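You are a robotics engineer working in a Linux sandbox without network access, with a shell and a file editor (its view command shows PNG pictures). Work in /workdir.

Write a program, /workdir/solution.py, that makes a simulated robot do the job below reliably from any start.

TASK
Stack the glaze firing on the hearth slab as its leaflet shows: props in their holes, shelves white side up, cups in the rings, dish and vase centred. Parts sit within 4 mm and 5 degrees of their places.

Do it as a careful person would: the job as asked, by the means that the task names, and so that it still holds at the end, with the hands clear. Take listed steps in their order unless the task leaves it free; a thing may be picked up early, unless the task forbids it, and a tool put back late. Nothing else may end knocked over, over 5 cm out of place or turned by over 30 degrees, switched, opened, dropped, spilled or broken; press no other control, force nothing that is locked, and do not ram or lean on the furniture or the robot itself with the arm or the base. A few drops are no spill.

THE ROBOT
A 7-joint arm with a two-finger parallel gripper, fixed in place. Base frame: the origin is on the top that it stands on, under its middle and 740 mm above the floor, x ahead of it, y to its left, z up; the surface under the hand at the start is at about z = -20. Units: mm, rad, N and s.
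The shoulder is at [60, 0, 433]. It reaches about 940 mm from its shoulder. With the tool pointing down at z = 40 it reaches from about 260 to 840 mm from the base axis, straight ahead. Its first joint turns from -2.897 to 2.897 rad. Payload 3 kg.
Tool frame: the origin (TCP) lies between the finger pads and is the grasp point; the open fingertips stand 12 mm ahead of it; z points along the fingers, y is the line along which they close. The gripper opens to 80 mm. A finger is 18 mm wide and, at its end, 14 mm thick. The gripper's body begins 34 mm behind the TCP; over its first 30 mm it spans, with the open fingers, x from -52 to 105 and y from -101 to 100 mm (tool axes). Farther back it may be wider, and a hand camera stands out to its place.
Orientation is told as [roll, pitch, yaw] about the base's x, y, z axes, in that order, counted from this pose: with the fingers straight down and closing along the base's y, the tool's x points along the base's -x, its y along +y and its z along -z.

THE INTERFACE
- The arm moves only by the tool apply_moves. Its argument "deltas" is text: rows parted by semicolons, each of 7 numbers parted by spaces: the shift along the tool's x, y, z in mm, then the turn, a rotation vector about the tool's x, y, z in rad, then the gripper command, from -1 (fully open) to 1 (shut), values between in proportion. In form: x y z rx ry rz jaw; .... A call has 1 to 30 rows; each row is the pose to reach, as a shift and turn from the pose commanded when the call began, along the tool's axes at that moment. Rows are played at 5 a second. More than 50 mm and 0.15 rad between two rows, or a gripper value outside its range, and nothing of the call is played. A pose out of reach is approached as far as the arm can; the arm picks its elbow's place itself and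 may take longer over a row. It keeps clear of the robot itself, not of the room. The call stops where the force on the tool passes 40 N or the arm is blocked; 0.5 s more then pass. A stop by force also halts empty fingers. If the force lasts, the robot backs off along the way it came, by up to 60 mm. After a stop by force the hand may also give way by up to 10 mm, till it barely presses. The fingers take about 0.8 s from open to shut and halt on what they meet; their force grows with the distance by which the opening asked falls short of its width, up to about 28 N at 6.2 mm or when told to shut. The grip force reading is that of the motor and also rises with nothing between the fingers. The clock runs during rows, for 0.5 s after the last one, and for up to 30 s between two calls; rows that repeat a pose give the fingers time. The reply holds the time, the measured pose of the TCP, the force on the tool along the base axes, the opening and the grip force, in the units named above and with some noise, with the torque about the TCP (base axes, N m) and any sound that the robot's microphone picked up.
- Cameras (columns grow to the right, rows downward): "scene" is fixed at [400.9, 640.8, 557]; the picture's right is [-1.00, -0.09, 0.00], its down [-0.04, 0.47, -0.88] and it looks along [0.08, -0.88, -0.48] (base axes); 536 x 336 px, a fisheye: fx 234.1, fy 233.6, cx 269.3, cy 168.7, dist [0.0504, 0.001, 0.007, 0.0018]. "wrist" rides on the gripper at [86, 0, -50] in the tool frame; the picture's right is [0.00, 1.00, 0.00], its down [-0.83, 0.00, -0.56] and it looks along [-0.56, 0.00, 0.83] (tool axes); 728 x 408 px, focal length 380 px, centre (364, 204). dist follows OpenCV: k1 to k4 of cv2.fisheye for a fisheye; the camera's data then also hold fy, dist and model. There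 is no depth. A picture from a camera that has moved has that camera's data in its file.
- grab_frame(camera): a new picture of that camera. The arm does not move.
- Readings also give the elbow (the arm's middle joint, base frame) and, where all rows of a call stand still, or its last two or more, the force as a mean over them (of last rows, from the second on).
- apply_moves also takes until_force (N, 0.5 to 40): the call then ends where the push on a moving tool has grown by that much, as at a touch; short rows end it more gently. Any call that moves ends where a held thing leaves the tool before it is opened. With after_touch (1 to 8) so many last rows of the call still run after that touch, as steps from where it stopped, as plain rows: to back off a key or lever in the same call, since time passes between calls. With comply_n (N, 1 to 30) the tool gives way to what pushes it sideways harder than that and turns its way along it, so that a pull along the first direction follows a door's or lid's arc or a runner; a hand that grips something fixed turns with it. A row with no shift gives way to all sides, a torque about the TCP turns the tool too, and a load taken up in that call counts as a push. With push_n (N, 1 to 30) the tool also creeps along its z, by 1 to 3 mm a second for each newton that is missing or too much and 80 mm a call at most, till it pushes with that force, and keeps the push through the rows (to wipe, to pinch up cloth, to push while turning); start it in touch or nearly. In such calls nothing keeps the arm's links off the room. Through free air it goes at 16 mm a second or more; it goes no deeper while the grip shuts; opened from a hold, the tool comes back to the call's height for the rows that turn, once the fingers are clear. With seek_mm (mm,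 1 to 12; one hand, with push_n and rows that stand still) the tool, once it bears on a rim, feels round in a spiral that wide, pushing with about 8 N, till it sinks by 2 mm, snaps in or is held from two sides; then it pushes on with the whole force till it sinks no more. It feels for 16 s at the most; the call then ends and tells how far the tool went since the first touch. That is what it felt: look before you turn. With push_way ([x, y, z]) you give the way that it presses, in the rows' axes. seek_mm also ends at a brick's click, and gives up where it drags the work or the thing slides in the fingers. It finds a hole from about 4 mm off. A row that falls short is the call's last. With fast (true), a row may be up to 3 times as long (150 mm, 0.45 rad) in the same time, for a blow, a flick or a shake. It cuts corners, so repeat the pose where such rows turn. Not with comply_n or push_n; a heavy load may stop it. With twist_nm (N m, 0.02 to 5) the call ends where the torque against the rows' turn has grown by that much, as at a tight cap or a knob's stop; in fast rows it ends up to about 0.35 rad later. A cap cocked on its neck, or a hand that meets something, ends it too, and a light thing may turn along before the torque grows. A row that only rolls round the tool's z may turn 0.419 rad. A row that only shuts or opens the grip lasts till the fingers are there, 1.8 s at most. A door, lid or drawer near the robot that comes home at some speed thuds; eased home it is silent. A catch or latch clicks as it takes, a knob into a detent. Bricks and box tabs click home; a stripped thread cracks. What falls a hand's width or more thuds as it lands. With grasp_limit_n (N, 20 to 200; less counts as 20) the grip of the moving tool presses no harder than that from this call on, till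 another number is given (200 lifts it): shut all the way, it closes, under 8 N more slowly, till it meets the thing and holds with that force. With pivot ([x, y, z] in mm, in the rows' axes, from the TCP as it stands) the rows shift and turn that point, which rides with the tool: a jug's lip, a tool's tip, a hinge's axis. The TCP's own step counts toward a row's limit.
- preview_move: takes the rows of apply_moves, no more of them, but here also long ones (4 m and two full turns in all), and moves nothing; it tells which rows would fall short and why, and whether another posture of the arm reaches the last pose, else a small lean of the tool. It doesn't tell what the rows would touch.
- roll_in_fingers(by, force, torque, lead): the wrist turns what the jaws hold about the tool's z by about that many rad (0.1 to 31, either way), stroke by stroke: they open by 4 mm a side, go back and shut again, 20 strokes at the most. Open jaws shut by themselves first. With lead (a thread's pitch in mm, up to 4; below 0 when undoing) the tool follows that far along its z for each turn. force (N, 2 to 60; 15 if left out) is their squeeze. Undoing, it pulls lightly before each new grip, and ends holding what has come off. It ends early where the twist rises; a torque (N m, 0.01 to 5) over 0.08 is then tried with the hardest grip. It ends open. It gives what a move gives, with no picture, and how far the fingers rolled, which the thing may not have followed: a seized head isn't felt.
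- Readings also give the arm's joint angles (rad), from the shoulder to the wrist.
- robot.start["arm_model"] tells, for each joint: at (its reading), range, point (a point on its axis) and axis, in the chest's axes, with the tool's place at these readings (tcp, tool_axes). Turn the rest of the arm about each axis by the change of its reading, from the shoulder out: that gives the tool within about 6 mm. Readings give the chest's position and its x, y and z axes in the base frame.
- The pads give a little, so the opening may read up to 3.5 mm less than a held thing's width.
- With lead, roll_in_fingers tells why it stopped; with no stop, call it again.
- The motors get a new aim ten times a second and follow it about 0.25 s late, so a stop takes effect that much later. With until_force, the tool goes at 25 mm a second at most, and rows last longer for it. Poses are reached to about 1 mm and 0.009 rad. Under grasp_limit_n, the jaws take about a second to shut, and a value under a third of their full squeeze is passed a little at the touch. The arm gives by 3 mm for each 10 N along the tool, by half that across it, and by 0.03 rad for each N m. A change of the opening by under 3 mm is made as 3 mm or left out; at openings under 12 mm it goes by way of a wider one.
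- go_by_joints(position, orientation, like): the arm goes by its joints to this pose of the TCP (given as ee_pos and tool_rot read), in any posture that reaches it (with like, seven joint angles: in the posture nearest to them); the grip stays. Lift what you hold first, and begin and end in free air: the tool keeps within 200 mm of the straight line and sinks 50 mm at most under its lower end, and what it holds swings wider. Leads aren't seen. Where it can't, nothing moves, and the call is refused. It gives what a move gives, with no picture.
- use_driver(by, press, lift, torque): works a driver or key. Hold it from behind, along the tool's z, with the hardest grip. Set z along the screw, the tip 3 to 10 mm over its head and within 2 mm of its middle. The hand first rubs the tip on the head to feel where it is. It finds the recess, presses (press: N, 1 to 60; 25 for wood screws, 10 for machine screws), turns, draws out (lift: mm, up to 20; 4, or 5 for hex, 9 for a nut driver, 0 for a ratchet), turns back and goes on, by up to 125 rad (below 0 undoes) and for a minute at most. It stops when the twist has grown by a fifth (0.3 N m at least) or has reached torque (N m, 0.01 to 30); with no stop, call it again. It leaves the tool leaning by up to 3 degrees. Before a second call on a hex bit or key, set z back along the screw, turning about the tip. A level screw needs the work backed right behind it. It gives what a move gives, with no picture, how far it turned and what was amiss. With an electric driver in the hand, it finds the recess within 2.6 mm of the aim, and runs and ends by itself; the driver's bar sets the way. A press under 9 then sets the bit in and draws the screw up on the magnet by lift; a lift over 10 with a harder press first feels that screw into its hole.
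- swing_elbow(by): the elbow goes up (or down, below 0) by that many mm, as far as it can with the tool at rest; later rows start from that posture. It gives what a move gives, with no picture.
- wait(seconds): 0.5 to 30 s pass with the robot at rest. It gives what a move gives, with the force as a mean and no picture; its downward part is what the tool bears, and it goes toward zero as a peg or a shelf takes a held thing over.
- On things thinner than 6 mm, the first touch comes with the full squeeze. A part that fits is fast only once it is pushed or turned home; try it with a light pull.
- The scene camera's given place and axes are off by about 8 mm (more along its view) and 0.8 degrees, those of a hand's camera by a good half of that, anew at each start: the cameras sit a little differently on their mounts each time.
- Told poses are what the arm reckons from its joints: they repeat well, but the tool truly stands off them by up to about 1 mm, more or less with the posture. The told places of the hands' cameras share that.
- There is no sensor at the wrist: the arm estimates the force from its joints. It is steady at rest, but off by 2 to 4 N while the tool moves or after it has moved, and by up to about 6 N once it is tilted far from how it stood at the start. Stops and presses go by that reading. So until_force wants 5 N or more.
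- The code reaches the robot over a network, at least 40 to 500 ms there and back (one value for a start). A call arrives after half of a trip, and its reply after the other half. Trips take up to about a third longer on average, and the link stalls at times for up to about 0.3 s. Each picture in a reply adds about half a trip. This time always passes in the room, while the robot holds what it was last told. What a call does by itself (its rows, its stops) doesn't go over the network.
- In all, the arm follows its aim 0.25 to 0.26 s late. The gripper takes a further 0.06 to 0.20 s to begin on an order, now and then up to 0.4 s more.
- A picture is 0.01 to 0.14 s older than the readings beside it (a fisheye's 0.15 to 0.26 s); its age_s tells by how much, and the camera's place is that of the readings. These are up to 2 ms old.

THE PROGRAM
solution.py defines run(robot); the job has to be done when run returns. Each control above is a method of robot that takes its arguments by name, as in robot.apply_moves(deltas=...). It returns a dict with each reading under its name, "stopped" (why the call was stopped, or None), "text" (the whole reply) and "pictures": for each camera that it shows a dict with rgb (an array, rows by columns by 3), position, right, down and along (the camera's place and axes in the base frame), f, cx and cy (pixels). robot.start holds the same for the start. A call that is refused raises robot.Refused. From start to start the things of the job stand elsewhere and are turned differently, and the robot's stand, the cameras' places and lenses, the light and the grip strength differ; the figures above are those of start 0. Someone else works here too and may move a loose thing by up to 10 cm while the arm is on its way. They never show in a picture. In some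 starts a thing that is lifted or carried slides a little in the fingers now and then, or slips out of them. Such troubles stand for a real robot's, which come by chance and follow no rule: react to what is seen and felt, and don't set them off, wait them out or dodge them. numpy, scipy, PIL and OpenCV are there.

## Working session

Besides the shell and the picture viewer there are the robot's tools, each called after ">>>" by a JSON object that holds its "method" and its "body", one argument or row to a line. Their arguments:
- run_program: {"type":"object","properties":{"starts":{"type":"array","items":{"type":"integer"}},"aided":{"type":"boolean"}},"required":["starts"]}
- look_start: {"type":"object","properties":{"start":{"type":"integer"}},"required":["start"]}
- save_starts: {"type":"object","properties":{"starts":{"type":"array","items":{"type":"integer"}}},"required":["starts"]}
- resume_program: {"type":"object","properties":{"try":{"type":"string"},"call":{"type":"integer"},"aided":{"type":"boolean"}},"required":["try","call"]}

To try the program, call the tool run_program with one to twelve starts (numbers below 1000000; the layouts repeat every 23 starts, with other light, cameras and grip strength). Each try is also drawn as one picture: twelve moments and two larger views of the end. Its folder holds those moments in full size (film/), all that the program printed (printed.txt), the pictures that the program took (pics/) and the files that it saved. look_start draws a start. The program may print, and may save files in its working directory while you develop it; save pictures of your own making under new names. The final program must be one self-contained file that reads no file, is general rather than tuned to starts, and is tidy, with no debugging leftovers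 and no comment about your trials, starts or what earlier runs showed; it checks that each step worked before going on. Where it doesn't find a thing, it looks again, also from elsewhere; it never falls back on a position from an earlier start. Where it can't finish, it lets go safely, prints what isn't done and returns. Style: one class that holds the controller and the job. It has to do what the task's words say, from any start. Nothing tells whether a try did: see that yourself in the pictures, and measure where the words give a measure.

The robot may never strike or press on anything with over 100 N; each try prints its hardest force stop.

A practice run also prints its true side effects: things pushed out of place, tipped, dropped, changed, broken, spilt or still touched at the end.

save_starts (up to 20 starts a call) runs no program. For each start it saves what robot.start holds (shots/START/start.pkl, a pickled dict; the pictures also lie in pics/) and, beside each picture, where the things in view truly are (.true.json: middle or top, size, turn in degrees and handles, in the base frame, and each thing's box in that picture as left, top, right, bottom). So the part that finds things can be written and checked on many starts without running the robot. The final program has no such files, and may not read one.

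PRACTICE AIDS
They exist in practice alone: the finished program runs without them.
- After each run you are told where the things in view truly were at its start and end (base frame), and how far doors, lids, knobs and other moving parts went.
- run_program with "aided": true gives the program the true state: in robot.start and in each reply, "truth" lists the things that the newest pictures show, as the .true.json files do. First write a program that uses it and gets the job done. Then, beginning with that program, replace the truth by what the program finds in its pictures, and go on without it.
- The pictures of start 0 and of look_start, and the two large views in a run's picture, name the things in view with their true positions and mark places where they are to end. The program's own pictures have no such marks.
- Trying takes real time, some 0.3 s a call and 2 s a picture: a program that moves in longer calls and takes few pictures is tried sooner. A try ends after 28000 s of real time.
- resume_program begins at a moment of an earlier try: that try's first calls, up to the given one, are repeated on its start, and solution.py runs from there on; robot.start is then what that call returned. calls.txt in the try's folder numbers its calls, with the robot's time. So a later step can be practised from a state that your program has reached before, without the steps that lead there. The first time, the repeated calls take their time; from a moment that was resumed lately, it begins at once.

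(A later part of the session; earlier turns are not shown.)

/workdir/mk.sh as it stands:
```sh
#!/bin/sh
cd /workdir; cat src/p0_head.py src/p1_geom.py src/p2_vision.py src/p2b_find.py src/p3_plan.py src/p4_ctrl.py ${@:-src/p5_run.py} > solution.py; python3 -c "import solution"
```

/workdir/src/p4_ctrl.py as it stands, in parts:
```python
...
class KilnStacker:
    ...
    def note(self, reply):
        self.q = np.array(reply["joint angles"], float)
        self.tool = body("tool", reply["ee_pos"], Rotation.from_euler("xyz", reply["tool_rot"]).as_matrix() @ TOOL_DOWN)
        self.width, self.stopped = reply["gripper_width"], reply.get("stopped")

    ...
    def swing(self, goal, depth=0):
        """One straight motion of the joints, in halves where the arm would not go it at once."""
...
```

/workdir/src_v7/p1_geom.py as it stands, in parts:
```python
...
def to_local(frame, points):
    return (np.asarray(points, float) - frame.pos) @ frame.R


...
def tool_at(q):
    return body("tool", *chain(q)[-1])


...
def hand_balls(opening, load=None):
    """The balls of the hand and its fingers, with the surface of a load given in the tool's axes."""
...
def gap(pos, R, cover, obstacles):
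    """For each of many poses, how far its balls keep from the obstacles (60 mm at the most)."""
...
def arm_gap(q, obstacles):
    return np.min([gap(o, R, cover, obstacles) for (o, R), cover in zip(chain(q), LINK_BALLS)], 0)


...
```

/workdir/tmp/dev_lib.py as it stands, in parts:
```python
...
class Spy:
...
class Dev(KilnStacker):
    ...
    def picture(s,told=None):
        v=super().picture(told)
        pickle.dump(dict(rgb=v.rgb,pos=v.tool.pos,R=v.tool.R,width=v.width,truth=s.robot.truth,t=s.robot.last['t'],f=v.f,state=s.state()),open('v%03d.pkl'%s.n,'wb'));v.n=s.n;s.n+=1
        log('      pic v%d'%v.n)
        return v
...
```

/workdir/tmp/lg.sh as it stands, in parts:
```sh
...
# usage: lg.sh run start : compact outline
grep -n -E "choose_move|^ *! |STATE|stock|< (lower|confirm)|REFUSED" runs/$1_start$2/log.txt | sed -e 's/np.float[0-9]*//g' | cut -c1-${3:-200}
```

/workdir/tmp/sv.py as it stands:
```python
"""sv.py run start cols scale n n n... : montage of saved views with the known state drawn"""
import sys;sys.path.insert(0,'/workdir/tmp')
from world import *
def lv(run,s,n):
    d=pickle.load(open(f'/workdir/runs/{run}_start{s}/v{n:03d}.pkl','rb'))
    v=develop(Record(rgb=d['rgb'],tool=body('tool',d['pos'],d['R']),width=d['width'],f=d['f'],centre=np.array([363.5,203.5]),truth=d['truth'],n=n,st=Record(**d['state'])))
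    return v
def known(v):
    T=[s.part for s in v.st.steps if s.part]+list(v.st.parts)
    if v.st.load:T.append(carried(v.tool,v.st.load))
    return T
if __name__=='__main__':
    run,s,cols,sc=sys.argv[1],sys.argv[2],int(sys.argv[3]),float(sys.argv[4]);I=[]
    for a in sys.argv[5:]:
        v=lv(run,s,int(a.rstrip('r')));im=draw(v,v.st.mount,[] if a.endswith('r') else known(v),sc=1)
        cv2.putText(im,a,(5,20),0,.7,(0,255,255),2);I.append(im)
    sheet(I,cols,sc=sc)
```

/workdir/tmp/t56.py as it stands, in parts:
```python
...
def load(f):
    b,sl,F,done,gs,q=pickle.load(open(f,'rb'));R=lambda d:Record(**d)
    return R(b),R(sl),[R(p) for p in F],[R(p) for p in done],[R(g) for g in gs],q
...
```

View /workdir/runs/029_start134/film.png

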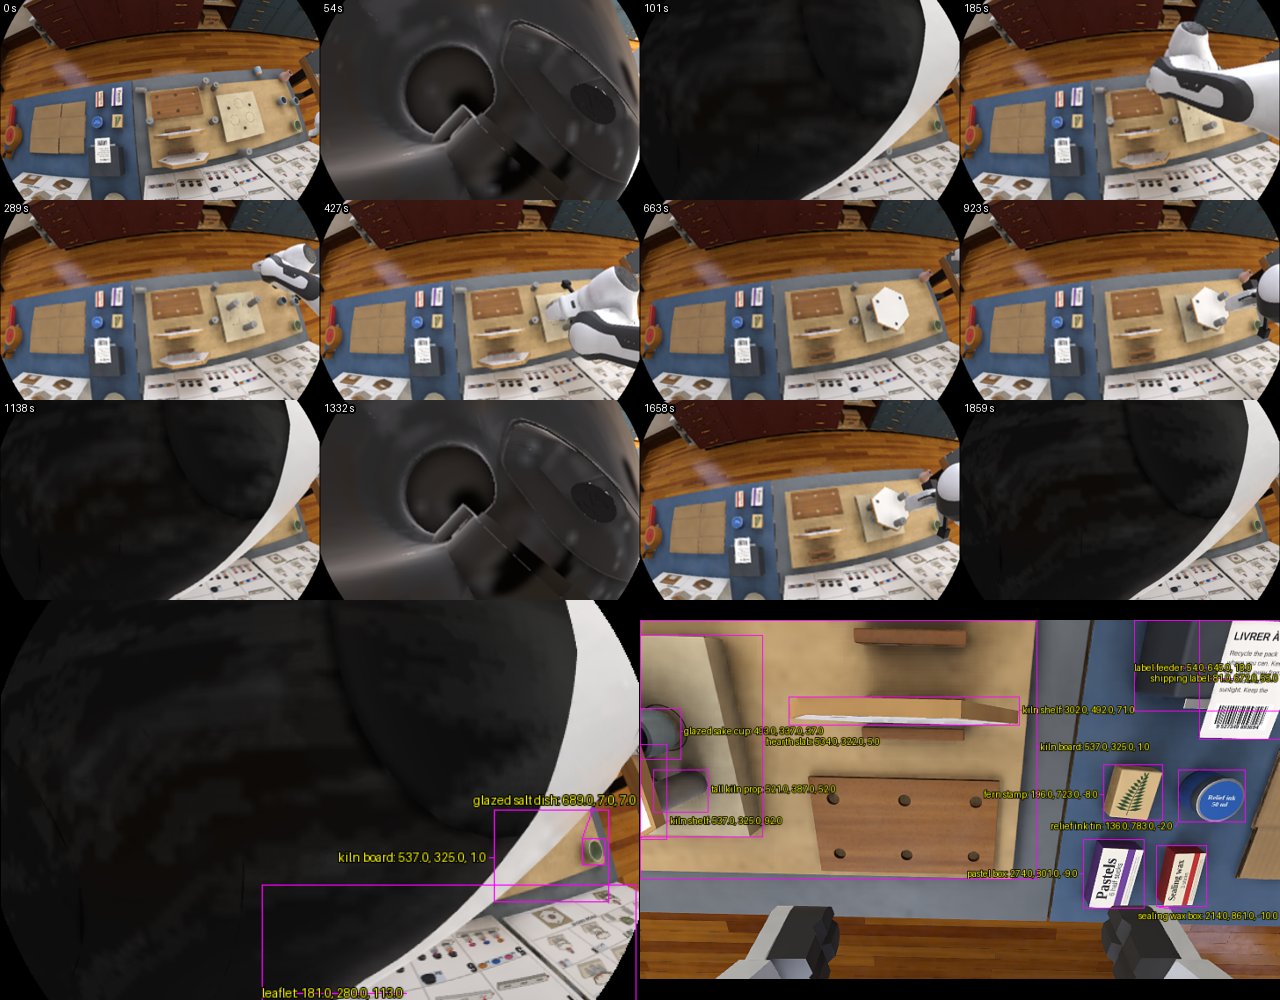

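```bash
cd /workdir; export OMP_NUM_THREADS=1; cat tmp/t90.py; cat tmp/t32.py | head -30; sed -n 278,286p runs/029_start134/calls.txt | cut -c1-400; cat runs/029_start134/printed.txt
```

```text
import sys,re;sys.path.insert(0,'/workdir/tmp')
from sv import *
def dense(thing):
    c=SHELF_FLAT/0.866*heading((30+60*np.arange(7))*DEG)
    rim=np.concatenate([np.linspace(a,b,30)[:-1] for a,b in zip(c,c[1:])])
    return to_world(thing,np.concatenate([rim*k+s*SHELF_HALF*UP for s in(1,-1) for k in(1,.9,.8,.6)]))
for run,s in [a.split(':') for a in sys.argv[1:]]:
    prev=None
    for n in range(30,80):
        v=lv(run,s,n);st=v.st
        if st.load is not None and st.load.kind=='shelf':break
        prev=st
    q0=follow(prev.q,shifted(tool_at(prev.q),way_out(carried(prev.tool,st.load),[])))
    obs=furniture(st.board,st.slab)+[x.part for x in st.steps if x.part]+st.parts
    other=[p for p in st.parts if p.kind=='shelf']
    args=(q0,st.q,hand_balls(st.width,st.load),obs,block(st.board,[-480,-260,-60],[500,180,85]))
    for area in (block(st.board,[-370,-130,-60],[370,130,2000]),None):
        way=route(*args,area);W=[q0,*way]
        print(run,s,'area' if area else 'plain',[tool_at(q).pos.round() for q in W])
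        for a,b in zip(W,W[1:]):
            q=np.linspace(a,b,40);T=tool_at(q)
            g=gap(T.pos,T.R,hand_balls(st.width),other);l=gap(T.pos,T.R,np.pad(dense(st.load),((0,0),(0,1))),other);ar=arm_gap(q,other)
            print('    hand %.0f@%d load %.0f@%d arm %.0f@%d  all %.0f'%(g.min(),g.argmin(),l.min(),l.argmin(),ar.min(),ar.argmin(),gap(T.pos,T.R,args[2],obs).min()),'dq',(b-a).round(2))
# replay the recorded inspections through take_stock
import sys,re;sys.path.insert(0,'/workdir/tmp');sys.path.insert(0,'/workdir')
from sv import lv
import time,pickle
exec(open('/workdir/solution.py').read())
np.set_printoptions(precision=2,suppress=True,linewidth=170)
def mk(st):
    k=KilnStacker.__new__(KilnStacker);k.__dict__.update(vars(st));return k
if __name__=='__main__':
  run=sys.argv[1]
  for s in sys.argv[2:]:
    L=open(f'runs/{run}_start{s}/log.txt').read().split('\n');cnt=0;out=[]
    for i,l in enumerate(L):
        if '> inspect_stack' in l and cnt<5:
            m=next(re.search(r'< look_round \[(.*)\]',x) for x in L[i:] if '< look_round' in x);cnt+=1
            V=[lv(run,s,int(a[1:])) for a in m.group(1).split()];k=mk(V[-1].st);n=len(k.placed());t=time.time();k.take_stock(V)
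            out.append('v%d %d->%d miss%s unsure%s %.0fs'%(V[0].n,n,len(k.placed()),k.missing(),[p.kind for p in k.parts if not p.sure],time.time()-t))
        if '> confirm' in l:
            m=next(re.search(r'pic v(\d+)',x) for x in L[i:] if 'pic v' in x);v=lv(run,s,int(m.group(1)));k=mk(v.st);k.picture=lambda:v
            out.append(str(k.confirm([x for x in k.steps if x.part and not x.part.sure][-1]))[0])
    print(s,' '.join(out))
278 566.1 s go_by_joints
279 567.4 s wait
280 567.6 s grab_frame
281 577.2 s apply_moves
282 580.9 s go_by_joints
283 582.1 s wait
284 582.3 s grab_frame
285 588.0 s apply_moves
286 589.3 s apply_moves
Looking again: the short prop is not where it was.
Looking again: there is no way to bring a short prop to its place.
Looking again: there is no way to bring a short prop to its place.
Looking again: there is no way to bring a short prop to its place.
Looking again: there is no way to bring a short prop to its place.
Stopped: dev limit. Not in place: short prop, dish, shelf, vase.
t 1858.7 calls 919 cpu 597
```

```bash
cd /workdir; export OMP_NUM_THREADS=1; cat > tmp/t92.py <<'E'
import sys,re;sys.path.insert(0,'/workdir/tmp')
from sv import *
a=lv('029',134,64);b=lv('029',134,65)
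st=b.st
prop=[p for p in st.parts if p.kind=='short' and p.pos[1]>700]
q=np.linspace(a.st.q,b.st.q,20);T=tool_at(q)
print(a.st.q,b.st.q)
print(np.c_[T.pos,gap(T.pos,T.R,hand_balls(40),prop),arm_gap(q,prop)].round())
print(to_local(st.board,prop[0].pos),prop[0].R[:,2]@st.board.R,to_local(st.board,[327,889,0]))
E
python3 tmp/t92.py; python3 tmp/sv.py 029 134 2 1 65 66 67 68
```

```text
[ 0.45  0.6   0.03  1.57  0.08  1.37 -0.81] [1.02 1.15 0.08 1.32 1.11 0.53 1.26]
[[595. 292. 274.  60.  60.]
 [590. 323. 263.  60.  60.]
 [584. 353. 251.  60.  60.]
 [577. 383. 240.  60.  60.]
 [569. 411. 230.  60.  60.]
 [560. 439. 219.  60.  60.]
 [551. 465. 209.  60.  60.]
 [541. 490. 199.  60.  60.]
 [530. 514. 188.  60.  60.]
 [518. 537. 178.  60.  60.]
 [506. 559. 168.  60.  60.]
 [494. 579. 157.  60.  60.]
 [481. 597. 146.  60.  60.]
 [468. 614. 135.  60.  60.]
 [454. 630. 123.  60.  60.]
 [441. 644. 111.  60.  60.]
 [426. 657.  99.  60.  60.]
 [412. 667.  86.  60.  60.]
 [397. 677.  73.  60.  60.]
 [382. 684.  59.  46.  60.]]
[ 413.93 -165.     -0.41] [ 0.87 -0.34 -0.36] [ 546.34 -250.96   -0.27]
```

View /workdir/tmp/m1.png

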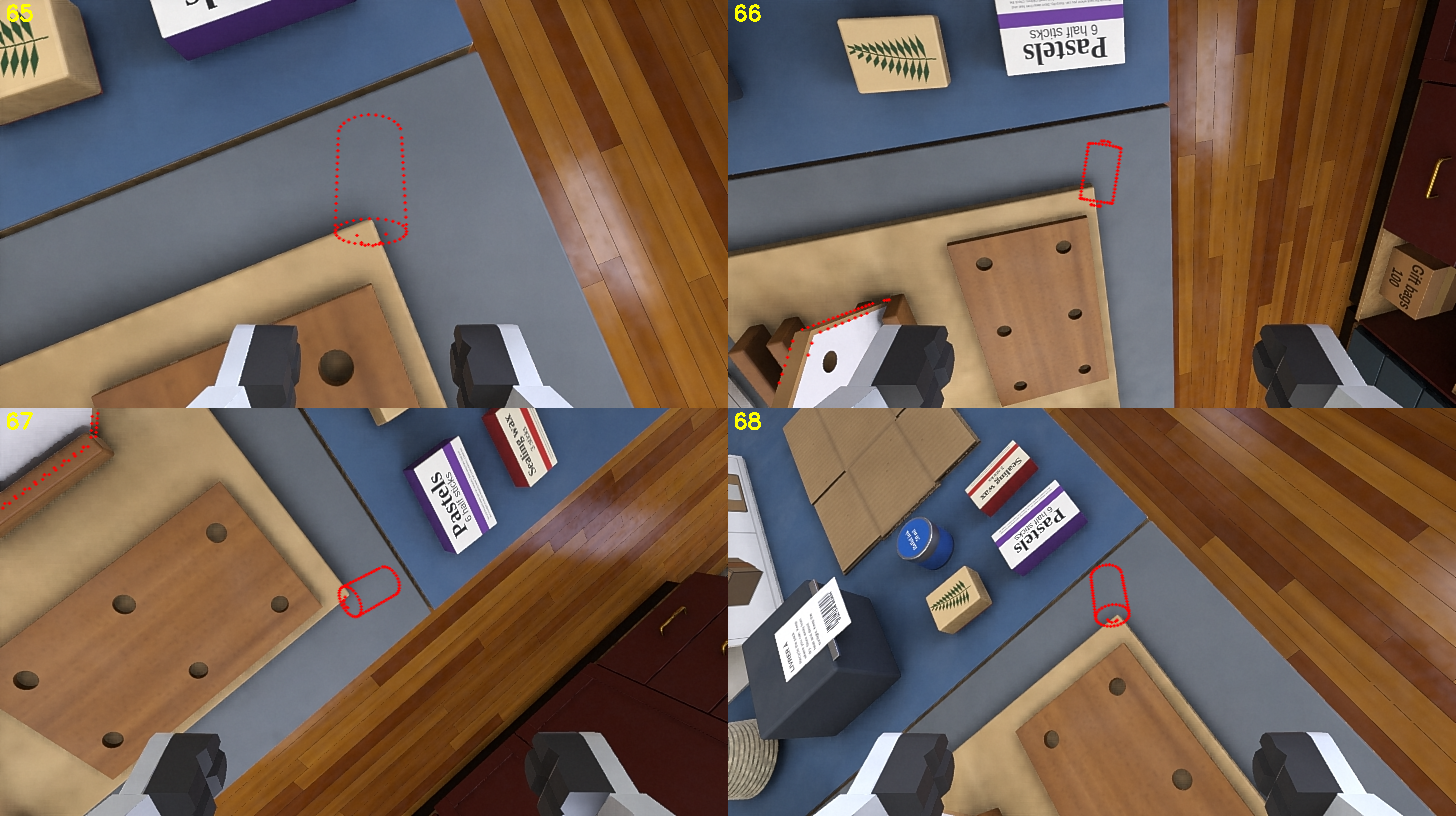

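```bash
cd /workdir; export OMP_NUM_THREADS=1; for s in 19 42 65 88 111; do for d in runs/*_start$s; do [ -f $d/log.txt ] && echo $d && grep -n -A3 -E "> take move short\[3[56].\.. 73" $d/log.txt | cut -c1-130; done; done; cat tmp/dev_res.py; python3 - <<'E'
import pickle
d=pickle.load(open('/workdir/runs/029_start134/v064.pkl','rb'))
print([t for t in d['truth'] if 'short' in t['name']][-1])
d=pickle.load(open('/workdir/runs/029_start134/v000.pkl','rb'))
print([t for t in d['truth'] if 'short' in t['name']][-1])
E
```

```text
runs/017_start42
runs/018_start42
621:> take move short[363.  734.9   1.3][-0.38  0.85 -0.35] -> short[493.7 280.  119.5][0. 0. 1.] cost 2.0 lean 30
622-      #281 t444.8 moves1 [597.8 291.5 274.5] w40.0 F [-1.6 -0.7 -1.9]   
623-      #282 t448.3 joints [386.1 683.   60. ] w40.0 F [-1.2 -0.2  1.3]  dq0.03 
624- > sighted_shift short[363.  734.9   1.3][-0.38  0.85 -0.35]
runs/020_start65
619:> take move short[362.7 735.    0.8][-0.38  0.85 -0.35] -> short[493.2 279.6 119.5][0. 0. 1.] cost 2.0 lean 30
620-      #281 t653.2 moves1 [597.8 291.1 274.5] w40.0 F [-2.3 -0.1  0.4]   
621-      #282 t657.1 joints [385.  683.6  59.4] w40.0 F [ 0.6 -1.6  3.2]  dq0.01 
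622- > sighted_shift short[362.7 735.    0.8][-0.38  0.85 -0.35]
runs/027_start111
633:> take move short[361.8 734.6   0.6][ 0.38 -0.85  0.36] -> short[492.7 279.6 119.5][0. 0. 1.] cost 2.0 lean 30
634-      #287 t598.2 moves1 [596.7 290.9 275. ] w39.6 F [-0.9  1.   0.3]   
635-      #288 t601.9 joints [385.1 682.5  59.5] w39.6 F [-1.6 -0.5  3.8]  dq0.02 
636- > sighted_shift short[361.8 734.6   0.6][ 0.38 -0.85  0.36]


class Resumed(Dev):
    def find_slab(s): pass
    def calibrate(s): pass
    def search(s,v):
        if v is not None: Dev.search(s,v)
def run(robot):
    k=Resumed(Spy(robot))
    st=pickle.load(open(open('/workdir/tmp/resume.txt').read().strip(),'rb'))
    k.__dict__.update({a:b for a,b in st.items() if a not in('n','k')});k.note(robot.start)
    try: k.run()
    except Exception:
        log(traceback.format_exc());print(traceback.format_exc()[-600:])
    print('t',k.robot.last['t'],'calls',k.robot.calls,'cpu %.0f'%time.process_time())
{'name': 'short kiln prop', 'centre': [361.0, 735.0, 0.0], 'size': [27.0, 27.0, 53.0], 'yaw': 85.0, 'tilt': 111, 'foot_top_z': [-24.0, 25.0]}
{'name': 'short kiln prop', 'centre': [361.0, 735.0, 0.0], 'size': [27.0, 27.0, 53.0], 'yaw': 85.0, 'tilt': 111, 'foot_top_z': [-24.0, 25.0]}
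```

```bash
cd /workdir; cat > tmp/dev_probe.py <<'E'


def run(robot):
    k=Dev(Spy(robot))
    st=pickle.load(open('/workdir/runs/029_start134/state280.pkl','rb'))
    k.__dict__.update({a:b for a,b in st.items() if a not in('n','k')});k.note(robot.start);k.opening=40
    def tell():
        k.picture()
        prop=[t for t in k.robot.truth if 'short' in t['name']][-1]
        print('t',k.robot.last['t'],k.tool.pos.round(),prop['centre'],prop['tilt'],'|',k.robot.last['text'][-120:].replace('\n',' ') if 'ound' in k.robot.last['text'] else '')
    tell()
    q0=k.q.copy();q1=np.array([1.02,1.15,0.08,1.32,1.11,0.53,1.26])
    for share in (0.3,0.5,0.65,0.8,0.9,1):
        k.swing(q0+share*(q1-q0));tell()
E
./mk.sh tmp/dev_lib.py tmp/dev_probe.py; rm -f log.txt
```

```text
(no output)
```

>>> {"method": "resume_program", "body": {
  "try": "029_start134",
  "call": 281,
  "aided": true
}}

```text
start 134: the program ran to its end; ended at 597 s after 20 calls; force stops 0; side effects: kiln prop12 on the floor; picture: runs/030_start134/film.png
truly, at the start (base frame, mm): tall kiln prop middle [400.0, 240.0, 31.0], turned 24.0 degrees; tall kiln prop middle [539.0, 532.0, 31.0], turned -27.0 degrees; tall kiln prop middle [275.0, 606.0, 31.0], turned 137.0 degrees; glazed sake cup middle [805.0, 64.0, 12.0], turned 84.0 degrees; glazed sake cup middle [746.0, 148.0, 12.0], turned -77.0 degrees; glazed sake cup middle [829.0, 330.0, 0.0], turned -40.0 degrees; kiln shelf middle [302.0, 493.0, 71.0], turned 141.0 degrees; short kiln prop middle [431.0, 414.0, 19.0], turned 106.0 degrees; short kiln prop middle [566.0, 487.0, 19.0], turned -6.0 degrees; short kiln prop middle [361.0, 735.0, 0.0], turned 85.0 degrees; glazed salt dish middle [689.0, 7.0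, 7.0], turned -10.0 degrees; kiln shelf middle [242.0, 432.0, 71.0], turned 141.0 degrees; glazed posy vase middle [904.0, 175.0, 33.0], turned 88.0 degrees; leaflet middle [477.0, -49.0, 113.0], turned 132.0 degrees; hearth slab middle [534.0, 322.0, 5.0], turned 135.0 degrees; kiln board middle [537.0, 325.0, 1.0], turned 135.0 degrees
truly, at the end (base frame, mm): kiln shelf middle [302.0, 492.0, 71.0], turned 141.0 degrees; glazed posy vase middle [904.0, 175.0, 33.0], turned 88.0 degrees; pastel box middle [274.0, 801.0, -9.0], turned -137.0 degrees; fern stamp middle [196.0, 723.0, -8.0], turned 131.0 degrees; sealing wax box middle [214.0, 861.0, -10.0], turned -132.0 degrees; relief ink tin middle [136.0, 783.0, -2.0], turned 135.0 degrees; shipping label middle [81.0, 672.0, 55.0], turned 135.0 degrees; label feeder middle [54.0, 645.0, 18.0], turned 135.0 degrees; kiln board middle [537.0, 325.0, 1.0], turned 135.0 degrees; brown carton left bottom flap middle [88.0, 941.0, -12.0], turned to 0.0 degrees (shut 90.0, open 0.0); brown carton left wall middle [30.0, 882.0, -12.0], turned to 2.0 degrees (shut 90.0, open 0.0); brown carton front bottom flap middle [66.0, 968.0, -18.0], turned to 0.0 degrees (shut 90.0, open 0.0); leaflet middle [181.0, 280.0, 113.0], turned 135.0 degrees; brown carton left top flap middle [-28.0, 824.0, -12.0], turned to 0.0 degrees (shut 90.0, open 0.0)
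truly, parts that move: brown carton left bottom flap turns from 90 (shut) to 0 (open) degrees: 0 at the start, 0 to 0 on the way, 0 at the end; brown carton left wall turns from 90 (shut) to 0 (open) degrees: 2 at the start, 2 to 2 on the way, 2 at the end; brown carton front bottom flap turns from 90 (shut) to 0 (open) degrees: 0 at the start, 0 to 0 on the way, 0 at the end; brown carton left top flap turns from 90 (shut) to 0 (open) degrees: 0 at the start, 0 to 0 on the way, 0 at the end
t 578.4 [595. 292. 275.] [361.0, 735.0, 0.0] 111 | 
t 581.9 [555. 456. 212.] [361.0, 735.0, 0.0] 111 | 
t 584.9 [515. 546. 173.] [361.0, 735.0, 0.0] 111 | 
t 588.6 [480. 600. 142.] [361.0, 735.0, 0.0] 111 | 
t 591.5 [442. 644. 108.] [361.0, 735.0, 0.0] 111 | 
t 594.2 [416. 666.  84.] [361.0, 735.0, 0.0] 111 | 
t 597.0 [388. 682.  59.] [327.0, 889.0, -726.0] 90 |
```

```bash
cd /workdir; export OMP_NUM_THREADS=1; for s in 118 126; do echo == $s; grep -n -A22 -m1 "> take move shelf" runs/029_start$s/log.txt | sed -e 's/np.float[0-9]*//g' | cut -c1-170; done; python3 tmp/t90.py 029:118 029:126 029:134 029:127
```

```text
== 118
466:> take move shelf[241.8 432.6  71.6][0.7  0.7  0.17] -> shelf[537.7 325.2  92. ][0. 0. 1.] cost 5.7 lean 90
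467-      #215 t406.5 moves1 [596.5 291.7 234.7] w22.9 F [0.  0.6 0.6]   
468-      #216 t410.9 joints [226.5 417.2 197.5] w22.9 F [ 1.5  1.3 -0.1]  dq0.04 
469- > sighted_shift shelf[241.8 432.6  71.6][0.7  0.7  0.17]
470-      #217 t412.2 wait [226.7 417.2 197.4] w22.9 F [ 1.5  1.3 -0.1]   
471-      pic v51
472-    . match shelf [-0.3  0.1 -0. ] n61 s1.00 [-0.5  0.7  0.6]t80
473- < sighted_shift [-0.3   0.14 -0.02]
474-      #219 t416.2 moves12 [234.7 425.3 128.7] w22.9 F [0.7 0.2 0.5]   
475- > sighted_shift shelf[241.8 432.6  71.6][0.7  0.7  0.17]
476-      #220 t417.5 wait [234.7 425.2 128.6] w22.9 F [0.5 0.1 0.6]   
477-      pic v52
478-    . match shelf [ 0.3 -0.6 -0. ] n130 s0.87 [ 0.1 -0.   0.6]t80
479- < sighted_shift [ 0.31 -0.59 -0.03]
480-      #222 t419.2 moves1 [234.8 425.2 128.7] w10.1 F [0.8 0.8 0.5]   
481-      #223 t420.9 moves4 [233.8 424.7 143.1] w10.1 F [-0.5  0.1  3.2]   
482-      #224 t422.6 moves4 [225.6 417.1 197. ] w10.1 F [ 1.2  1.1 -4.4]   
483-> put move shelf[241.8 432.6  71.6][0.7  0.7  0.17] -> shelf[537.7 325.2  92. ][0. 0. 1.] cost 5.7 lean 90 True
484- > lower stand tool[576.8 286.  111.7][-0.7   0.7  -0.16] q[ 0.17  1.22  0.03  1.24  0.97  1.79 -1.  ] open68 True
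485-      #225 t424.9 joints [263.4 417.4 275.7] w10.1 F [ 1.1  1.5 -4.6]  dq0.03 
486-      #226 t430.9 joints [543.6 318.8 262.7] w10.1 F [ 2.6  1.4 -3.1]  dq0.01 
487-      #227 t432.6 joints [576.4 285.7 147. ] w10.1 F [ 2.8  1.4 -3.4]  dq0.01 
488-      #228 t433.9 wait [576.6 286.1 147.1] w10.1 F [ 2.5  1.6 -3.6]   
== 126
539:> take move shelf[241.2 502.3  71.8][0.7  0.7  0.16] -> shelf[536.7 395.2  92. ][0. 0. 1.] cost 5.8 lean 90
540-      #245 t466.8 moves1 [560.6 365.4 229.6] w23.2 F [0.  0.  1.9]   
541-      #246 t471.8 joints [225.8 488.3 198.2] w23.2 F [-1.3  0.6  1.1]  dq0.01 
542- > sighted_shift shelf[241.2 502.3  71.8][0.7  0.7  0.16]
543-      #247 t473.0 wait [225.9 488.2 198.1] w23.2 F [-1.2  0.7  1.2]   
544-      pic v58
545-    . match shelf [ 0.1 -0.4 -0. ] n59 s0.93 [-0.6 -1.1  0.8]t80
546- < sighted_shift [ 0.11 -0.43 -0.  ]
547-      #249 t476.7 moves12 [234.4 495.2 128.6] w23.2 F [ 0.4 -0.1  1.4]   
548- > sighted_shift shelf[241.2 502.3  71.8][0.7  0.7  0.16]
549-      #250 t477.8 wait [234.3 495.1 128.5] w23.2 F [ 0.1 -0.1  1.6]   
550-      pic v59
551-    . match shelf [ 0.3 -0.4  0. ] n118 s0.98 [-0.5 -1.1  0.9]t80
552- < sighted_shift [ 0.25 -0.37  0.03]
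553-      #252 t479.3 moves1 [234.6 495.5 128.7] w10.0 F [0.2 0.5 1.3]   
554-      #253 t480.8 moves4 [232.8 494.3 140.6] w10.0 F [ 2.9  2.6 -3.7]   
555-      #254 t482.4 moves5 [225.7 487.1 199.2] w10.0 F [-0.8  1.9 -4.1]   
556-> put move shelf[241.2 502.3  71.8][0.7  0.7  0.16] -> shelf[536.7 395.2  92. ][0. 0. 1.] cost 5.8 lean 90 True
557- > lower stand tool[575.8 356.1 111.7][-0.7   0.7  -0.16] q[ 0.24  1.27  0.07  1.15  1.02  1.73 -0.92] open68 True
558-      #255 t484.6 joints [261.1 484.7 273.9] w10.0 F [ 0.6  1.9 -2.6]  dq0.03 
559-      #256 t489.8 joints [540.2 385.2 306.8] w10.0 F [-1.   1.5 -2.8]  dq0.02 
560-      #257 t491.4 joints [576.5 355.4 146.1] w10.0 F [-0.6  1.2 -2.5]  dq0.04 
561-      #258 t492.5 wait [576.2 355.7 146.3] w10.0 F [-0.6  1.5 -2.7]   
029 118 area [array([227., 418., 198.]), array([264., 418., 277.]), array([544., 319., 263.]), array([577., 286., 148.])]
    hand 60@0 load 42@39 arm 60@0  all 40 dq [ 0.13 -0.26 -0.31 -0.09 -0.51  0.35  0.18]
    hand 60@0 load 32@4 arm 60@0  all 33 dq [-1.79  0.78  0.94 -0.98  1.06  1.25 -2.58]
    hand 60@0 load 60@0 arm 60@0  all 34 dq [-0.14  0.36  0.07 -0.26  0.05  0.04 -0.32]
029 118 plain [array([227., 418., 198.]), array([ 90., 558., 335.]), array([623., 288., 317.]), array([577., 286., 148.])]
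    hand 60@0 load 31@19 arm 60@0  all 31 dq [ 0.12 -0.18  0.14 -0.19  0.09  0.   -0.28]
    hand 60@0 load 50@17 arm 60@0  all 50 dq [-1.81  0.58  0.48 -0.93  0.34  1.38 -2.22]
    hand 60@0 load 60@0 arm 60@0  all 35 dq [-0.12  0.49  0.08 -0.2   0.18  0.25 -0.22]
029 126 area [array([226., 487., 198.]), array([261., 485., 272.]), array([539., 387., 306.]), array([576., 356., 147.])]
    hand 60@0 load 48@39 arm 60@0  all 39 dq [ 0.03 -0.16 -0.15 -0.08 -0.19  0.3  -0.05]
    hand 60@0 load 43@5 arm 60@0  all 45 dq [-1.57  0.54  0.76 -0.83  0.82  1.14 -2.31]
    hand 60@0 load 60@0 arm 60@0  all 34 dq [-0.11  0.44  0.05 -0.29  0.03  0.01 -0.37]
029 126 plain [array([226., 487., 198.]), array([ 63., 619., 355.]), array([623., 362., 322.]), array([576., 356., 147.])]
    hand 60@0 load 42@17 arm 60@0  all 39 dq [ 0.14 -0.19  0.14 -0.18  0.09 -0.01 -0.28]
    hand 60@0 load 43@17 arm 60@0  all 43 dq [-1.68  0.53  0.45 -0.82  0.38  1.22 -2.22]
    hand 60@0 load 60@0 arm 60@0  all 35 dq [-0.11  0.48  0.08 -0.19  0.18  0.24 -0.22]
029 134 area [array([225., 417., 198.]), array([263., 418., 277.]), array([542., 319., 262.]), array([576., 287., 147.])]
    hand 60@0 load 43@39 arm 60@0  all 39 dq [ 0.12 -0.25 -0.29 -0.09 -0.49  0.35  0.16]
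    hand 60@0 load 34@4 arm 60@0  all 35 dq [-1.78  0.78  0.93 -0.97  1.06  1.24 -2.59]
    hand 60@0 load 60@0 arm 60@0  all 33 dq [-0.14  0.36  0.07 -0.26  0.05  0.04 -0.32]
029 134 plain [array([225., 417., 198.]), array([ 88., 557., 335.]), array([622., 289., 316.]), array([576., 287., 147.])]
    hand 60@0 load 31@19 arm 60@0  all 32 dq [ 0.12 -0.18  0.14 -0.19  0.09  0.   -0.29]
    hand 60@0 load 49@17 arm 60@0  all 49 dq [-1.81  0.58  0.48 -0.93  0.35  1.38 -2.24]
    hand 60@0 load 60@0 arm 60@0  all 35 dq [-0.12  0.49  0.08 -0.2   0.18  0.25 -0.22]
029 127 area [array([216., 357., 199.]), array([334., 254., 308.]), array([645., 269., 606.]), array([566., 204., 148.])]
    hand 60@0 load 25@22 arm 60@0  all 25 dq [-0.24 -0.36 -0.09  0.01  0.46  0.36 -0.19]
    hand 60@0 load 60@0 arm 60@0  all 60 dq [-0.45  0.59 -0.31 -1.24  1.59  0.91  2.46]
    hand 60@0 load 60@0 arm 60@0  all 35 dq [-0.02  0.69 -0.08  0.15  0.05  0.15  0.09]
029 127 plain [array([216., 357., 199.]), array([247., 292., 260.]), array([545., 216., 305.]), array([566., 204., 148.])]
    hand 60@0 load 56@26 arm 60@0  all 39 dq [-0.14 -0.32  0.09  0.14  0.3   0.18  0.12]
    hand 60@0 load 42@4 arm 60@0  all 42 dq [-0.5   0.73 -0.54 -0.93  1.55  1.05  2.09]
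    hand 60@0 load 60@0 arm 60@0  all 35 dq [-0.06  0.51 -0.03 -0.27  0.25  0.19  0.15]
```

```bash
cd /workdir; cat src/p2_vision.py; cat tmp/t86.py
```

```text
# ---------------------------------------------------------------- seeing

# An edge shows either as a step between two tones or as a thin dark line.
STEP, LINE = 0, 1


def camera_of(view, mount):
    """A picture's camera, with the mount's error: a shift, a turn and a change of focal length."""
    return body("camera", to_world(view.tool, CAMERA_AT + mount[:3]), view.tool.R @ CAMERA_AXES @ turn(mount[3:6]),
                f=view.f + mount[6], centre=view.centre)


def project(camera, points):
    p = to_local(camera, points)
    return np.where(p[..., 2:] > 15, p[..., :2] / np.maximum(p[..., 2:], 15) * camera.f + camera.centre, -1e4)


def in_frame(camera, pixels, border=2):
    return (np.abs(pixels - camera.centre) < camera.centre - border).all(-1)


def sample(image, pixels):
    pixels = pixels.astype(np.float32)
    return cv2.remap(image, pixels[..., 0], pixels[..., 1], cv2.INTER_LINEAR, borderMode=cv2.BORDER_REPLICATE)


def fingers(view):
    """The fingers as they stood in a picture, as blocks."""
    half = view.width / 2
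    return [block(view.tool, [-x, min(a, b), low], [x, max(a, b), high], "finger")
            for x, thick, low, high in ((10, 16, -8, 13), (11, 22, -20, 3), (12, 28, -40, -10))
            for a, b in ((half - 1.5, half + thick), (1.5 - half, -half - thick))]


def prisms(thing):
    """A thing as convex pieces: pairs of parallel faces, given by normals, middles and half gaps."""
    if thing.kind == "block":
        return [(np.eye(3), np.zeros(3), thing.half)]
    if thing.kind == "shelf":
        return [(np.vstack([heading(np.arange(3) * 60 * DEG), UP]), np.zeros(4), np.r_[[SHELF_FLAT] * 3, SHELF_HALF])]
    half = HALF[thing.kind]
    pieces = {"tall": [(4 - half, half - 4, 13.5), (-half, half, 5)], "cup": [(-half, half, 22)],
              "short": [(4 - half, half - 4, 13.5), (-half, half, 5)], "dish": [(-half, half, 28.5)],
              "vase": [(-half, 12, 27), (12, half, 18)]}[thing.kind]
    normals = np.vstack([heading(np.arange(4) * 45 * DEG), UP])
    return [(normals, np.r_[np.zeros(4), (low + high) / 2], np.r_[[radius] * 4, (high - low) / 2])
            for low, high, radius in pieces]


def first_hit(origin, rays, things, grow=0.0):
    """How many lengths each ray goes before it meets one of the things, and which that is (-1: none)."""
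    lengths, which = np.full(rays.shape[:-1], np.inf), np.full(rays.shape[:-1], -1)
    for index, thing in enumerate(things):
        more = grow if thing.kind != "block" or thing.name == "finger" else 0
        for normals, middles, halves in prisms(thing):
            slope = np.moveaxis(rays @ (thing.R @ normals.T), -1, 0) + 1e-9
            shape = (-1,) + (1,) * (rays.ndim - 1)
            centre = (middles - normals @ to_local(thing, origin)).reshape(shape) / slope
            spread = (halves + more).reshape(shape) / np.abs(slope)
            enter, leave = (centre - spread).max(0), (centre + spread).min(0)
            hit = (enter < leave) & (enter > 0) & (enter < lengths)
            lengths[hit], which[hit] = enter[hit], index
    return lengths, which


def in_sight(view, camera, points, others, grow=1.5):
    rays = points - camera.pos
    lengths, _ = first_hit(camera.pos, rays, others + fingers(view), grow)
    return in_frame(camera, project(camera, points)) & (lengths > 1 - 1.5 / norm(rays))


def circle(centre, radius, count):
    """Points on a level circle and its directions there."""
    angles = np.arange(count) * 2 * np.pi / count
    return centre + radius * heading(angles), heading(angles + np.pi / 2)


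def segment(a, b, count):
    return a + np.linspace(0.06, 0.94, count)[:, None] * (b - a), np.tile(unit(b - a), (count, 1))


def slab_marks():
    return ([(*circle(centre, RING_RADIUS, 28), LINE) for centre in RINGS]
            + [(*circle(centre, HOLE_RADIUS, 14), STEP) for centre in HOLES]
            + [(*segment(a, b, 14), STEP) for a, b in zip(SLAB_CORNERS, np.roll(SLAB_CORNERS, 1, 0))])


def shelf_marks(eye):
    """A shelf's contour, coat and holes as seen from a point; from close by its edge, also its creases."""
    marks, top, close = [], SHELF_HALF * UP, norm(eye) < 170 and abs(eye[2]) < 12
    for angle in np.arange(6) * 60 * DEG:
        a, b = heading(angle + np.array([-30, 30]) * DEG) / 0.866
        faces_eye, next_faces_eye = heading(angle + np.array([0, 60]) * DEG) @ eye > SHELF_FLAT
        for face in (top, -top):
            if faces_eye if close else faces_eye != ((eye - face) @ face > 0):
                marks.append((*segment(SHELF_FLAT * a + face, SHELF_FLAT * b + face, 70 if close else 18), STEP))
        if eye[2] > SHELF_HALF and not close:
            marks.append((*segment(COAT_FLAT * a + top, COAT_FLAT * b + top, 12), STEP))
        if faces_eye != next_faces_eye or (close and faces_eye):
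            marks.append((*segment(SHELF_FLAT * b - 0.7 * top, SHELF_FLAT * b + 0.7 * top, 20 if close else 4), STEP))
    if abs(eye[2]) > 0.25 * norm(eye):
        marks += [(*circle(hole + np.sign(eye[2]) * top, SHELF_HOLE, 12), STEP) for hole in HOLES]
    return marks


@functools.lru_cache(None)
def section(kind):
    """A round part's cross-section, less a thin skin, at four cells a mm."""
    half = np.vstack([PROFILES[kind], [0, PROFILES[kind][-1, 1]]])
    corners = ((np.vstack([half, half[::-1] * [-1, 1]]) + 50) * 4).round().astype(np.int32)
    return cv2.erode(cv2.fillPoly(np.zeros((400, 400), np.uint8), [corners], 1), np.ones((3, 3)))


def inside(kind, points):
    cells = np.clip((np.stack([points[..., 2], norm(points[..., :2])]) + 50) * 4 + 0.5, 0, 399).astype(int)
    return section(kind)[cells[0], cells[1]] > 0


def round_marks(kind, eye):
    """The contour of a round part as seen from a point, and its rims."""
    profile, bearing, away = PROFILES[kind], np.arctan2(eye[1], eye[0]), max(np.hypot(*eye[:2]), 1e-3)
    normals = unit(np.diff(profile, axis=0))[:, ::-1] * [1, -1]
    swing = normals[:, 0] * away
    bias = normals[:, 1] * (eye[2] - profile[:-1, 1]) - normals[:, 0] * profile[:-1, 0]
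    marks = []
    for j in np.flatnonzero(np.abs(bias) < np.abs(swing)):
        count = int(norm(profile[j + 1] - profile[j]) / 3.2)
        for angle in bearing + np.array([1, -1]) * np.arccos(-bias[j] / swing[j]):
            marks.append(segment(*(profile[j:j + 2, :1] * heading(angle) + profile[j:j + 2, 1:] * UP), count))
    for j in range(1, len(profile) - 1):
        points, directions = circle(profile[j, 1] * UP, profile[j, 0], int(profile[j, 0] * 2.2))
        facing = np.cos(np.arctan2(points[:, 1], points[:, 0]) - bearing)
        front = facing[:, None] * swing[j - 1:j + 1] > -bias[j - 1:j + 1]
        keep = front.any(1) if j in RIMS[kind] else front[:, 0] != front[:, 1]
        marks.append((points[keep], directions[keep]))
    points, directions = (np.vstack(column) for column in zip(*marks))
    steps = unit(eye - points)[:, None] * np.arange(1.5, 80, 1.5)[:, None]
    shown = ~inside(kind, points[:, None] + steps).any(1)
    return [(points[shown], directions[shown], STEP)]


def outline(thing, camera):
    """The edges that a camera should see of a thing: points and directions in its axes, and their types."""
    eye = to_local(thing, camera.pos)
    if thing.kind in PROFILES:
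        marks = round_marks(thing.kind, eye)
    else:
        marks = shelf_marks(eye) if thing.kind == "shelf" else slab_marks()
    points, directions, types = zip(*marks)
    return np.vstack(points), np.vstack(directions), np.repeat(types, [len(p) for p in points])


def find_edges(view, camera, thing, others, reach):
    """Looks across a thing's expected edges, so many mm to both sides, for the edges in a picture."""
    points, directions, types = outline(thing, camera)
    world = to_world(thing, points)
    seen = in_sight(view, camera, world, others)
    if seen.sum() < 6:
        return None
    points, world, types = points[seen], world[seen], types[seen]
    pixels = project(camera, world)
    along = unit(project(camera, world + 0.1 * directions[seen] @ thing.R.T) - pixels)
    across = along[:, ::-1] * [1, -1]
    scale = camera.f / np.median(to_local(camera, world)[:, 2])
    span = max(reach * scale, 2.0)
    offsets = np.arange(-np.ceil(span) - 2, np.ceil(span) + 2.1, 0.5)
    line = pixels[:, None] + offsets[:, None] * across[:, None]
    tone, light = (np.mean([sample(image, line + side * along[:, None]) for side in (-1.3, 0, 1.3)], 0)
                   for image in (view.tone, view.light))
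    grey, lines = tone[..., 0], (types == LINE)[:, None]
    dip = 0.6 * np.minimum(grey[:, :-8], grey[:, 8:]) + 0.2 * (grey[:, :-8] + grey[:, 8:]) - grey[:, 4:-4]
    response, true_response = (np.where(lines, dip, norm(p[:, 6:-2] - p[:, 2:-6])) for p in (tone, light))
    offsets, rows = offsets[4:-4], np.arange(len(points))
    peaks = (response[:, 1:-1] >= response[:, :-2]) & (response[:, 1:-1] > response[:, 2:])
    merit = peaks * np.sqrt(np.maximum(response[:, 1:-1], 0)) * np.exp(-0.7 * (offsets[1:-1] / span) ** 2)
    best = merit.argmax(1) + 1
    weight = np.clip(response[rows, best] / view.grain - 2.5, 0, 2.5) / 2.5 * (merit.max(1) > 0)
    about = np.clip(best[:, None] + np.arange(-2, 3), 1, len(offsets) - 2)
    best = about[rows, true_response[rows[:, None], about].argmax(1)]
    before, peak, after = (true_response[rows, best + k] for k in (-1, 0, 1))
    offset = offsets[best] + 0.25 * np.clip((after - before) / np.maximum(2 * peak - before - after, 1e-6), -1, 1)
    return Record(view=view, points=points, across=across, pixels=pixels + offset[:, None] * across, scale=scale,
                  weight=weight)


def fit(thing, views, mount, others, slack, reaches, frame=None, mount_slack=None):
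    """Moves a thing, and the camera's mount if it is given slack, till its edges lie on those seen.

    `slack` tells how far it may shift along and turn about each axis of `frame` (the base's axes through its
    middle, if none is given). The result holds the thing, the mount, how many edge points were in sight and
    the share of them that was met.
    """
    frame = frame or body("frame", thing.pos, np.eye(3))
    local = relative(frame, thing)
    slack = np.array(slack if mount_slack is None else [*slack, *mount_slack], float)

    def apply(x):
        x = x * slack
        moved = carried(frame, carried(body("change", x[:3], turn(x[3:6])), local))
        return moved, mount if mount_slack is None else mount + x[6:]

    def misses(x, found):
        moved, mounted = apply(x)
        return np.concatenate([((project(camera_of(e.view, mounted), to_world(moved, e.points)) - e.pixels)
                                * e.across).sum(1) for e in found])

    x, met, found = np.zeros(len(slack)), np.zeros(0), []
    for reach in reaches:
        moved, mounted = apply(x)
        found = [find_edges(view, camera_of(view, mounted), moved, others, reach) for view in views]
        found = [edges for edges in found if edges]
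        if not found:
            break
        weight = np.concatenate([edges.weight for edges in found])
        scale = np.concatenate([np.full(len(edges.points), edges.scale) for edges in found])
        miss = misses(x, found)
        J = np.array([misses(x + 1e-3 * e, found) - miss for e in np.eye(len(x))]).T / 1e-3
        change = np.zeros(len(x))
        for soft in (0.6, 0.4, 0.25, 0.2, 0.2):
            width = np.maximum(soft * reach * scale, 0.6)
            w = weight / (1 + ((miss + J @ change) / width) ** 2) ** 2 / (1 + width ** 2)
            change = -np.linalg.solve(J.T @ (J * w[:, None]) + np.eye(len(x)), J.T @ (w * miss) + x)
        x += change
        met = weight * (np.abs(miss + J @ change) < np.maximum(min(0.6, 0.5 * reach) * scale, 1.0))
    moved, mounted = apply(x)
    return Record(thing=moved, mount=mounted, count=len(met), share=met.mean() if len(met) else 0.0, edges=found,
                  met=met)


def develop(view):
    """Adds a picture's tones, in which edges are found, their grain, and its light, in which they are measured."""
    view.light = cv2.GaussianBlur((view.rgb.astype(np.float32) / 64) ** 2.2, (0, 0), 0.6)
    rgb = np.sqrt(cv2.GaussianBlur(view.rgb.astype(np.float32), (0, 0), 0.6) + 4)
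    view.tone = rgb @ np.array([[1 / 3, 1 / 3, 1 / 3], [0.9, 0, -0.9], [-0.45, 0.9, -0.45]], np.float32).T
    view.grain = max(np.percentile(norm(view.tone[::3, 2:] - view.tone[::3, :-2]), 35), 0.03)
    return view


def spot_slab(view, mount):
    """The slab's pose as its rings and holes show in one picture, and its edges tell its turn; or None."""
    camera, pitch = camera_of(view, mount), 2.0
    grey = view.tone[..., 0] ** 2
    dark = np.minimum(1 - grey / cv2.morphologyEx(grey, cv2.MORPH_CLOSE, np.ones((25, 25))), 0.25)
    ticks = np.arange(-300, 301) * pitch
    middle = camera.pos + 200 * camera.R[:, 2]
    best = (0.4, None, None)
    for height in SLAB_Z + np.array([-14, 0, 14]):
        plane = np.stack(np.broadcast_arrays(middle[0] + ticks, middle[1] + ticks[:, None], height), -1)
        plan = sample(cv2.GaussianBlur(dark, (0, 0), 1), project(camera, plane)) * in_sight(view, camera, plane, [], 5)
        plan = cv2.GaussianBlur(plan, (0, 0), 0.8) + 0.01 * np.random.default_rng(0).random(plan.shape, np.float32)
        for yaw in np.arange(0, 120, 4) * DEG:
            p = ((plane[262:339, 262:339] - plane[300, 300]) @ rot(2, yaw))[..., None, :]
            marks = (0.6 * np.exp(-((norm(p - RINGS) - RING_RADIUS) / 3.5) ** 2) + (norm(p - HOLES) < 7.5)).sum(-1)
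            scores = cv2.matchTemplate(plan, marks.astype(np.float32), cv2.TM_CCOEFF_NORMED)
            _, score, _, (column, row) = cv2.minMaxLoc(scores)
            best = max(best, (score, plane[row + 38, column + 38], yaw), key=lambda entry: entry[0])
    if best[1] is None:
        return None
    fits = [fit(body("slab", best[1], rot(2, best[2] + third * 120 * DEG)), [view], mount, [],
                (10, 10, 15, 0.02, 0.02, 0.1), (5, 3, 2, 1.5)) for third in range(3)]
    _, second, found = sorted(fits, key=lambda f: f.met.sum())
    if found.share < 0.5 or found.count < 90 or found.met.sum() < 1.08 * second.met.sum():
        return None
    yaw = np.arctan2(found.thing.R[1, 0], found.thing.R[0, 0])
    return body("slab", [*found.thing.pos[:2], SLAB_Z], rot(2, yaw), seen_at=found.thing.pos)


def rough_calibration(slab, views, mount):
    """The fit of the slab and the camera's mount, begun at the shift that makes the single pictures agree."""
    spotted = [(view, spot_slab(view, mount)) for view in views]
    spotted = [(view, found) for view, found in spotted if found]
    if len(spotted) > 2:
        system = np.vstack([np.c_[-view.tool.R, np.eye(3, 2)] for view, _ in spotted])
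        places = np.concatenate([found.seen_at - SLAB_Z * UP for _, found in spotted])
        shift, middle = np.split(np.linalg.lstsq(system, places, rcond=None)[0], [3])
        slab, mount = body("slab", [*middle, SLAB_Z], spotted[-1][1].R), mount + np.pad(shift, (0, 4))
    return fit(slab, views, mount, [], (10, 10, 0.05, 0.001, 0.001, 0.003), (12, 8, 5, 3),
               mount_slack=(8, 8, 10, 0.003, 0.003, 0.003, 0.3))
import sys,re;sys.path.insert(0,'/workdir/tmp')
from world import *
import inspect
L=pickle.load(open('/workdir/tmp/legs.pkl','rb'));R=[];t0=time.time()
for name,q0,st in L[int(sys.argv[1])::int(sys.argv[2])]:
    obs=furniture(st.board,st.slab)+[s.part for s in st.steps if s.part]+st.parts
    ceil=block(st.board,[-480,-260,-60],[500,180,85])
    args=(q0,st.q,hand_balls(st.width,st.load),obs,ceil)
    t=time.time()
    way=route(*args,block(st.board,[-370,-130,-100],[370,130,2000]));fb=way is None;way=way or route(*args)
    t=time.time()-t
    if way is None: print(name,'NO ROUTE');continue
    W=[q0,*way];q=np.vstack([np.linspace(a,b,20) for a,b in zip(W,W[1:])]);p=tool_at(q).pos
    out=np.maximum(distance(block(st.board,[-400,-160,-100],[400,160,2000]),p),0)
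    loc=to_local(st.board,p)
    R.append((out.max()-max(out[0],out[-1]),out.max(),p[:,2].max(),len(way),norm(np.diff(p,axis=0)).sum(),t,(loc[:,1]<-252).any() or (loc[:,0]<-456).any(),norm(p[:,:2]).max(),fb))
R=np.array(R,float);print(len(R),'%.0fs'%(time.time()-t0))
for i,n in enumerate('extra out top vias length time offtable radius fallback'.split()):print(n,np.percentile(R[:,i],[25,50,75,90,97,100]),'mean %.2f'%R[:,i].mean())
```

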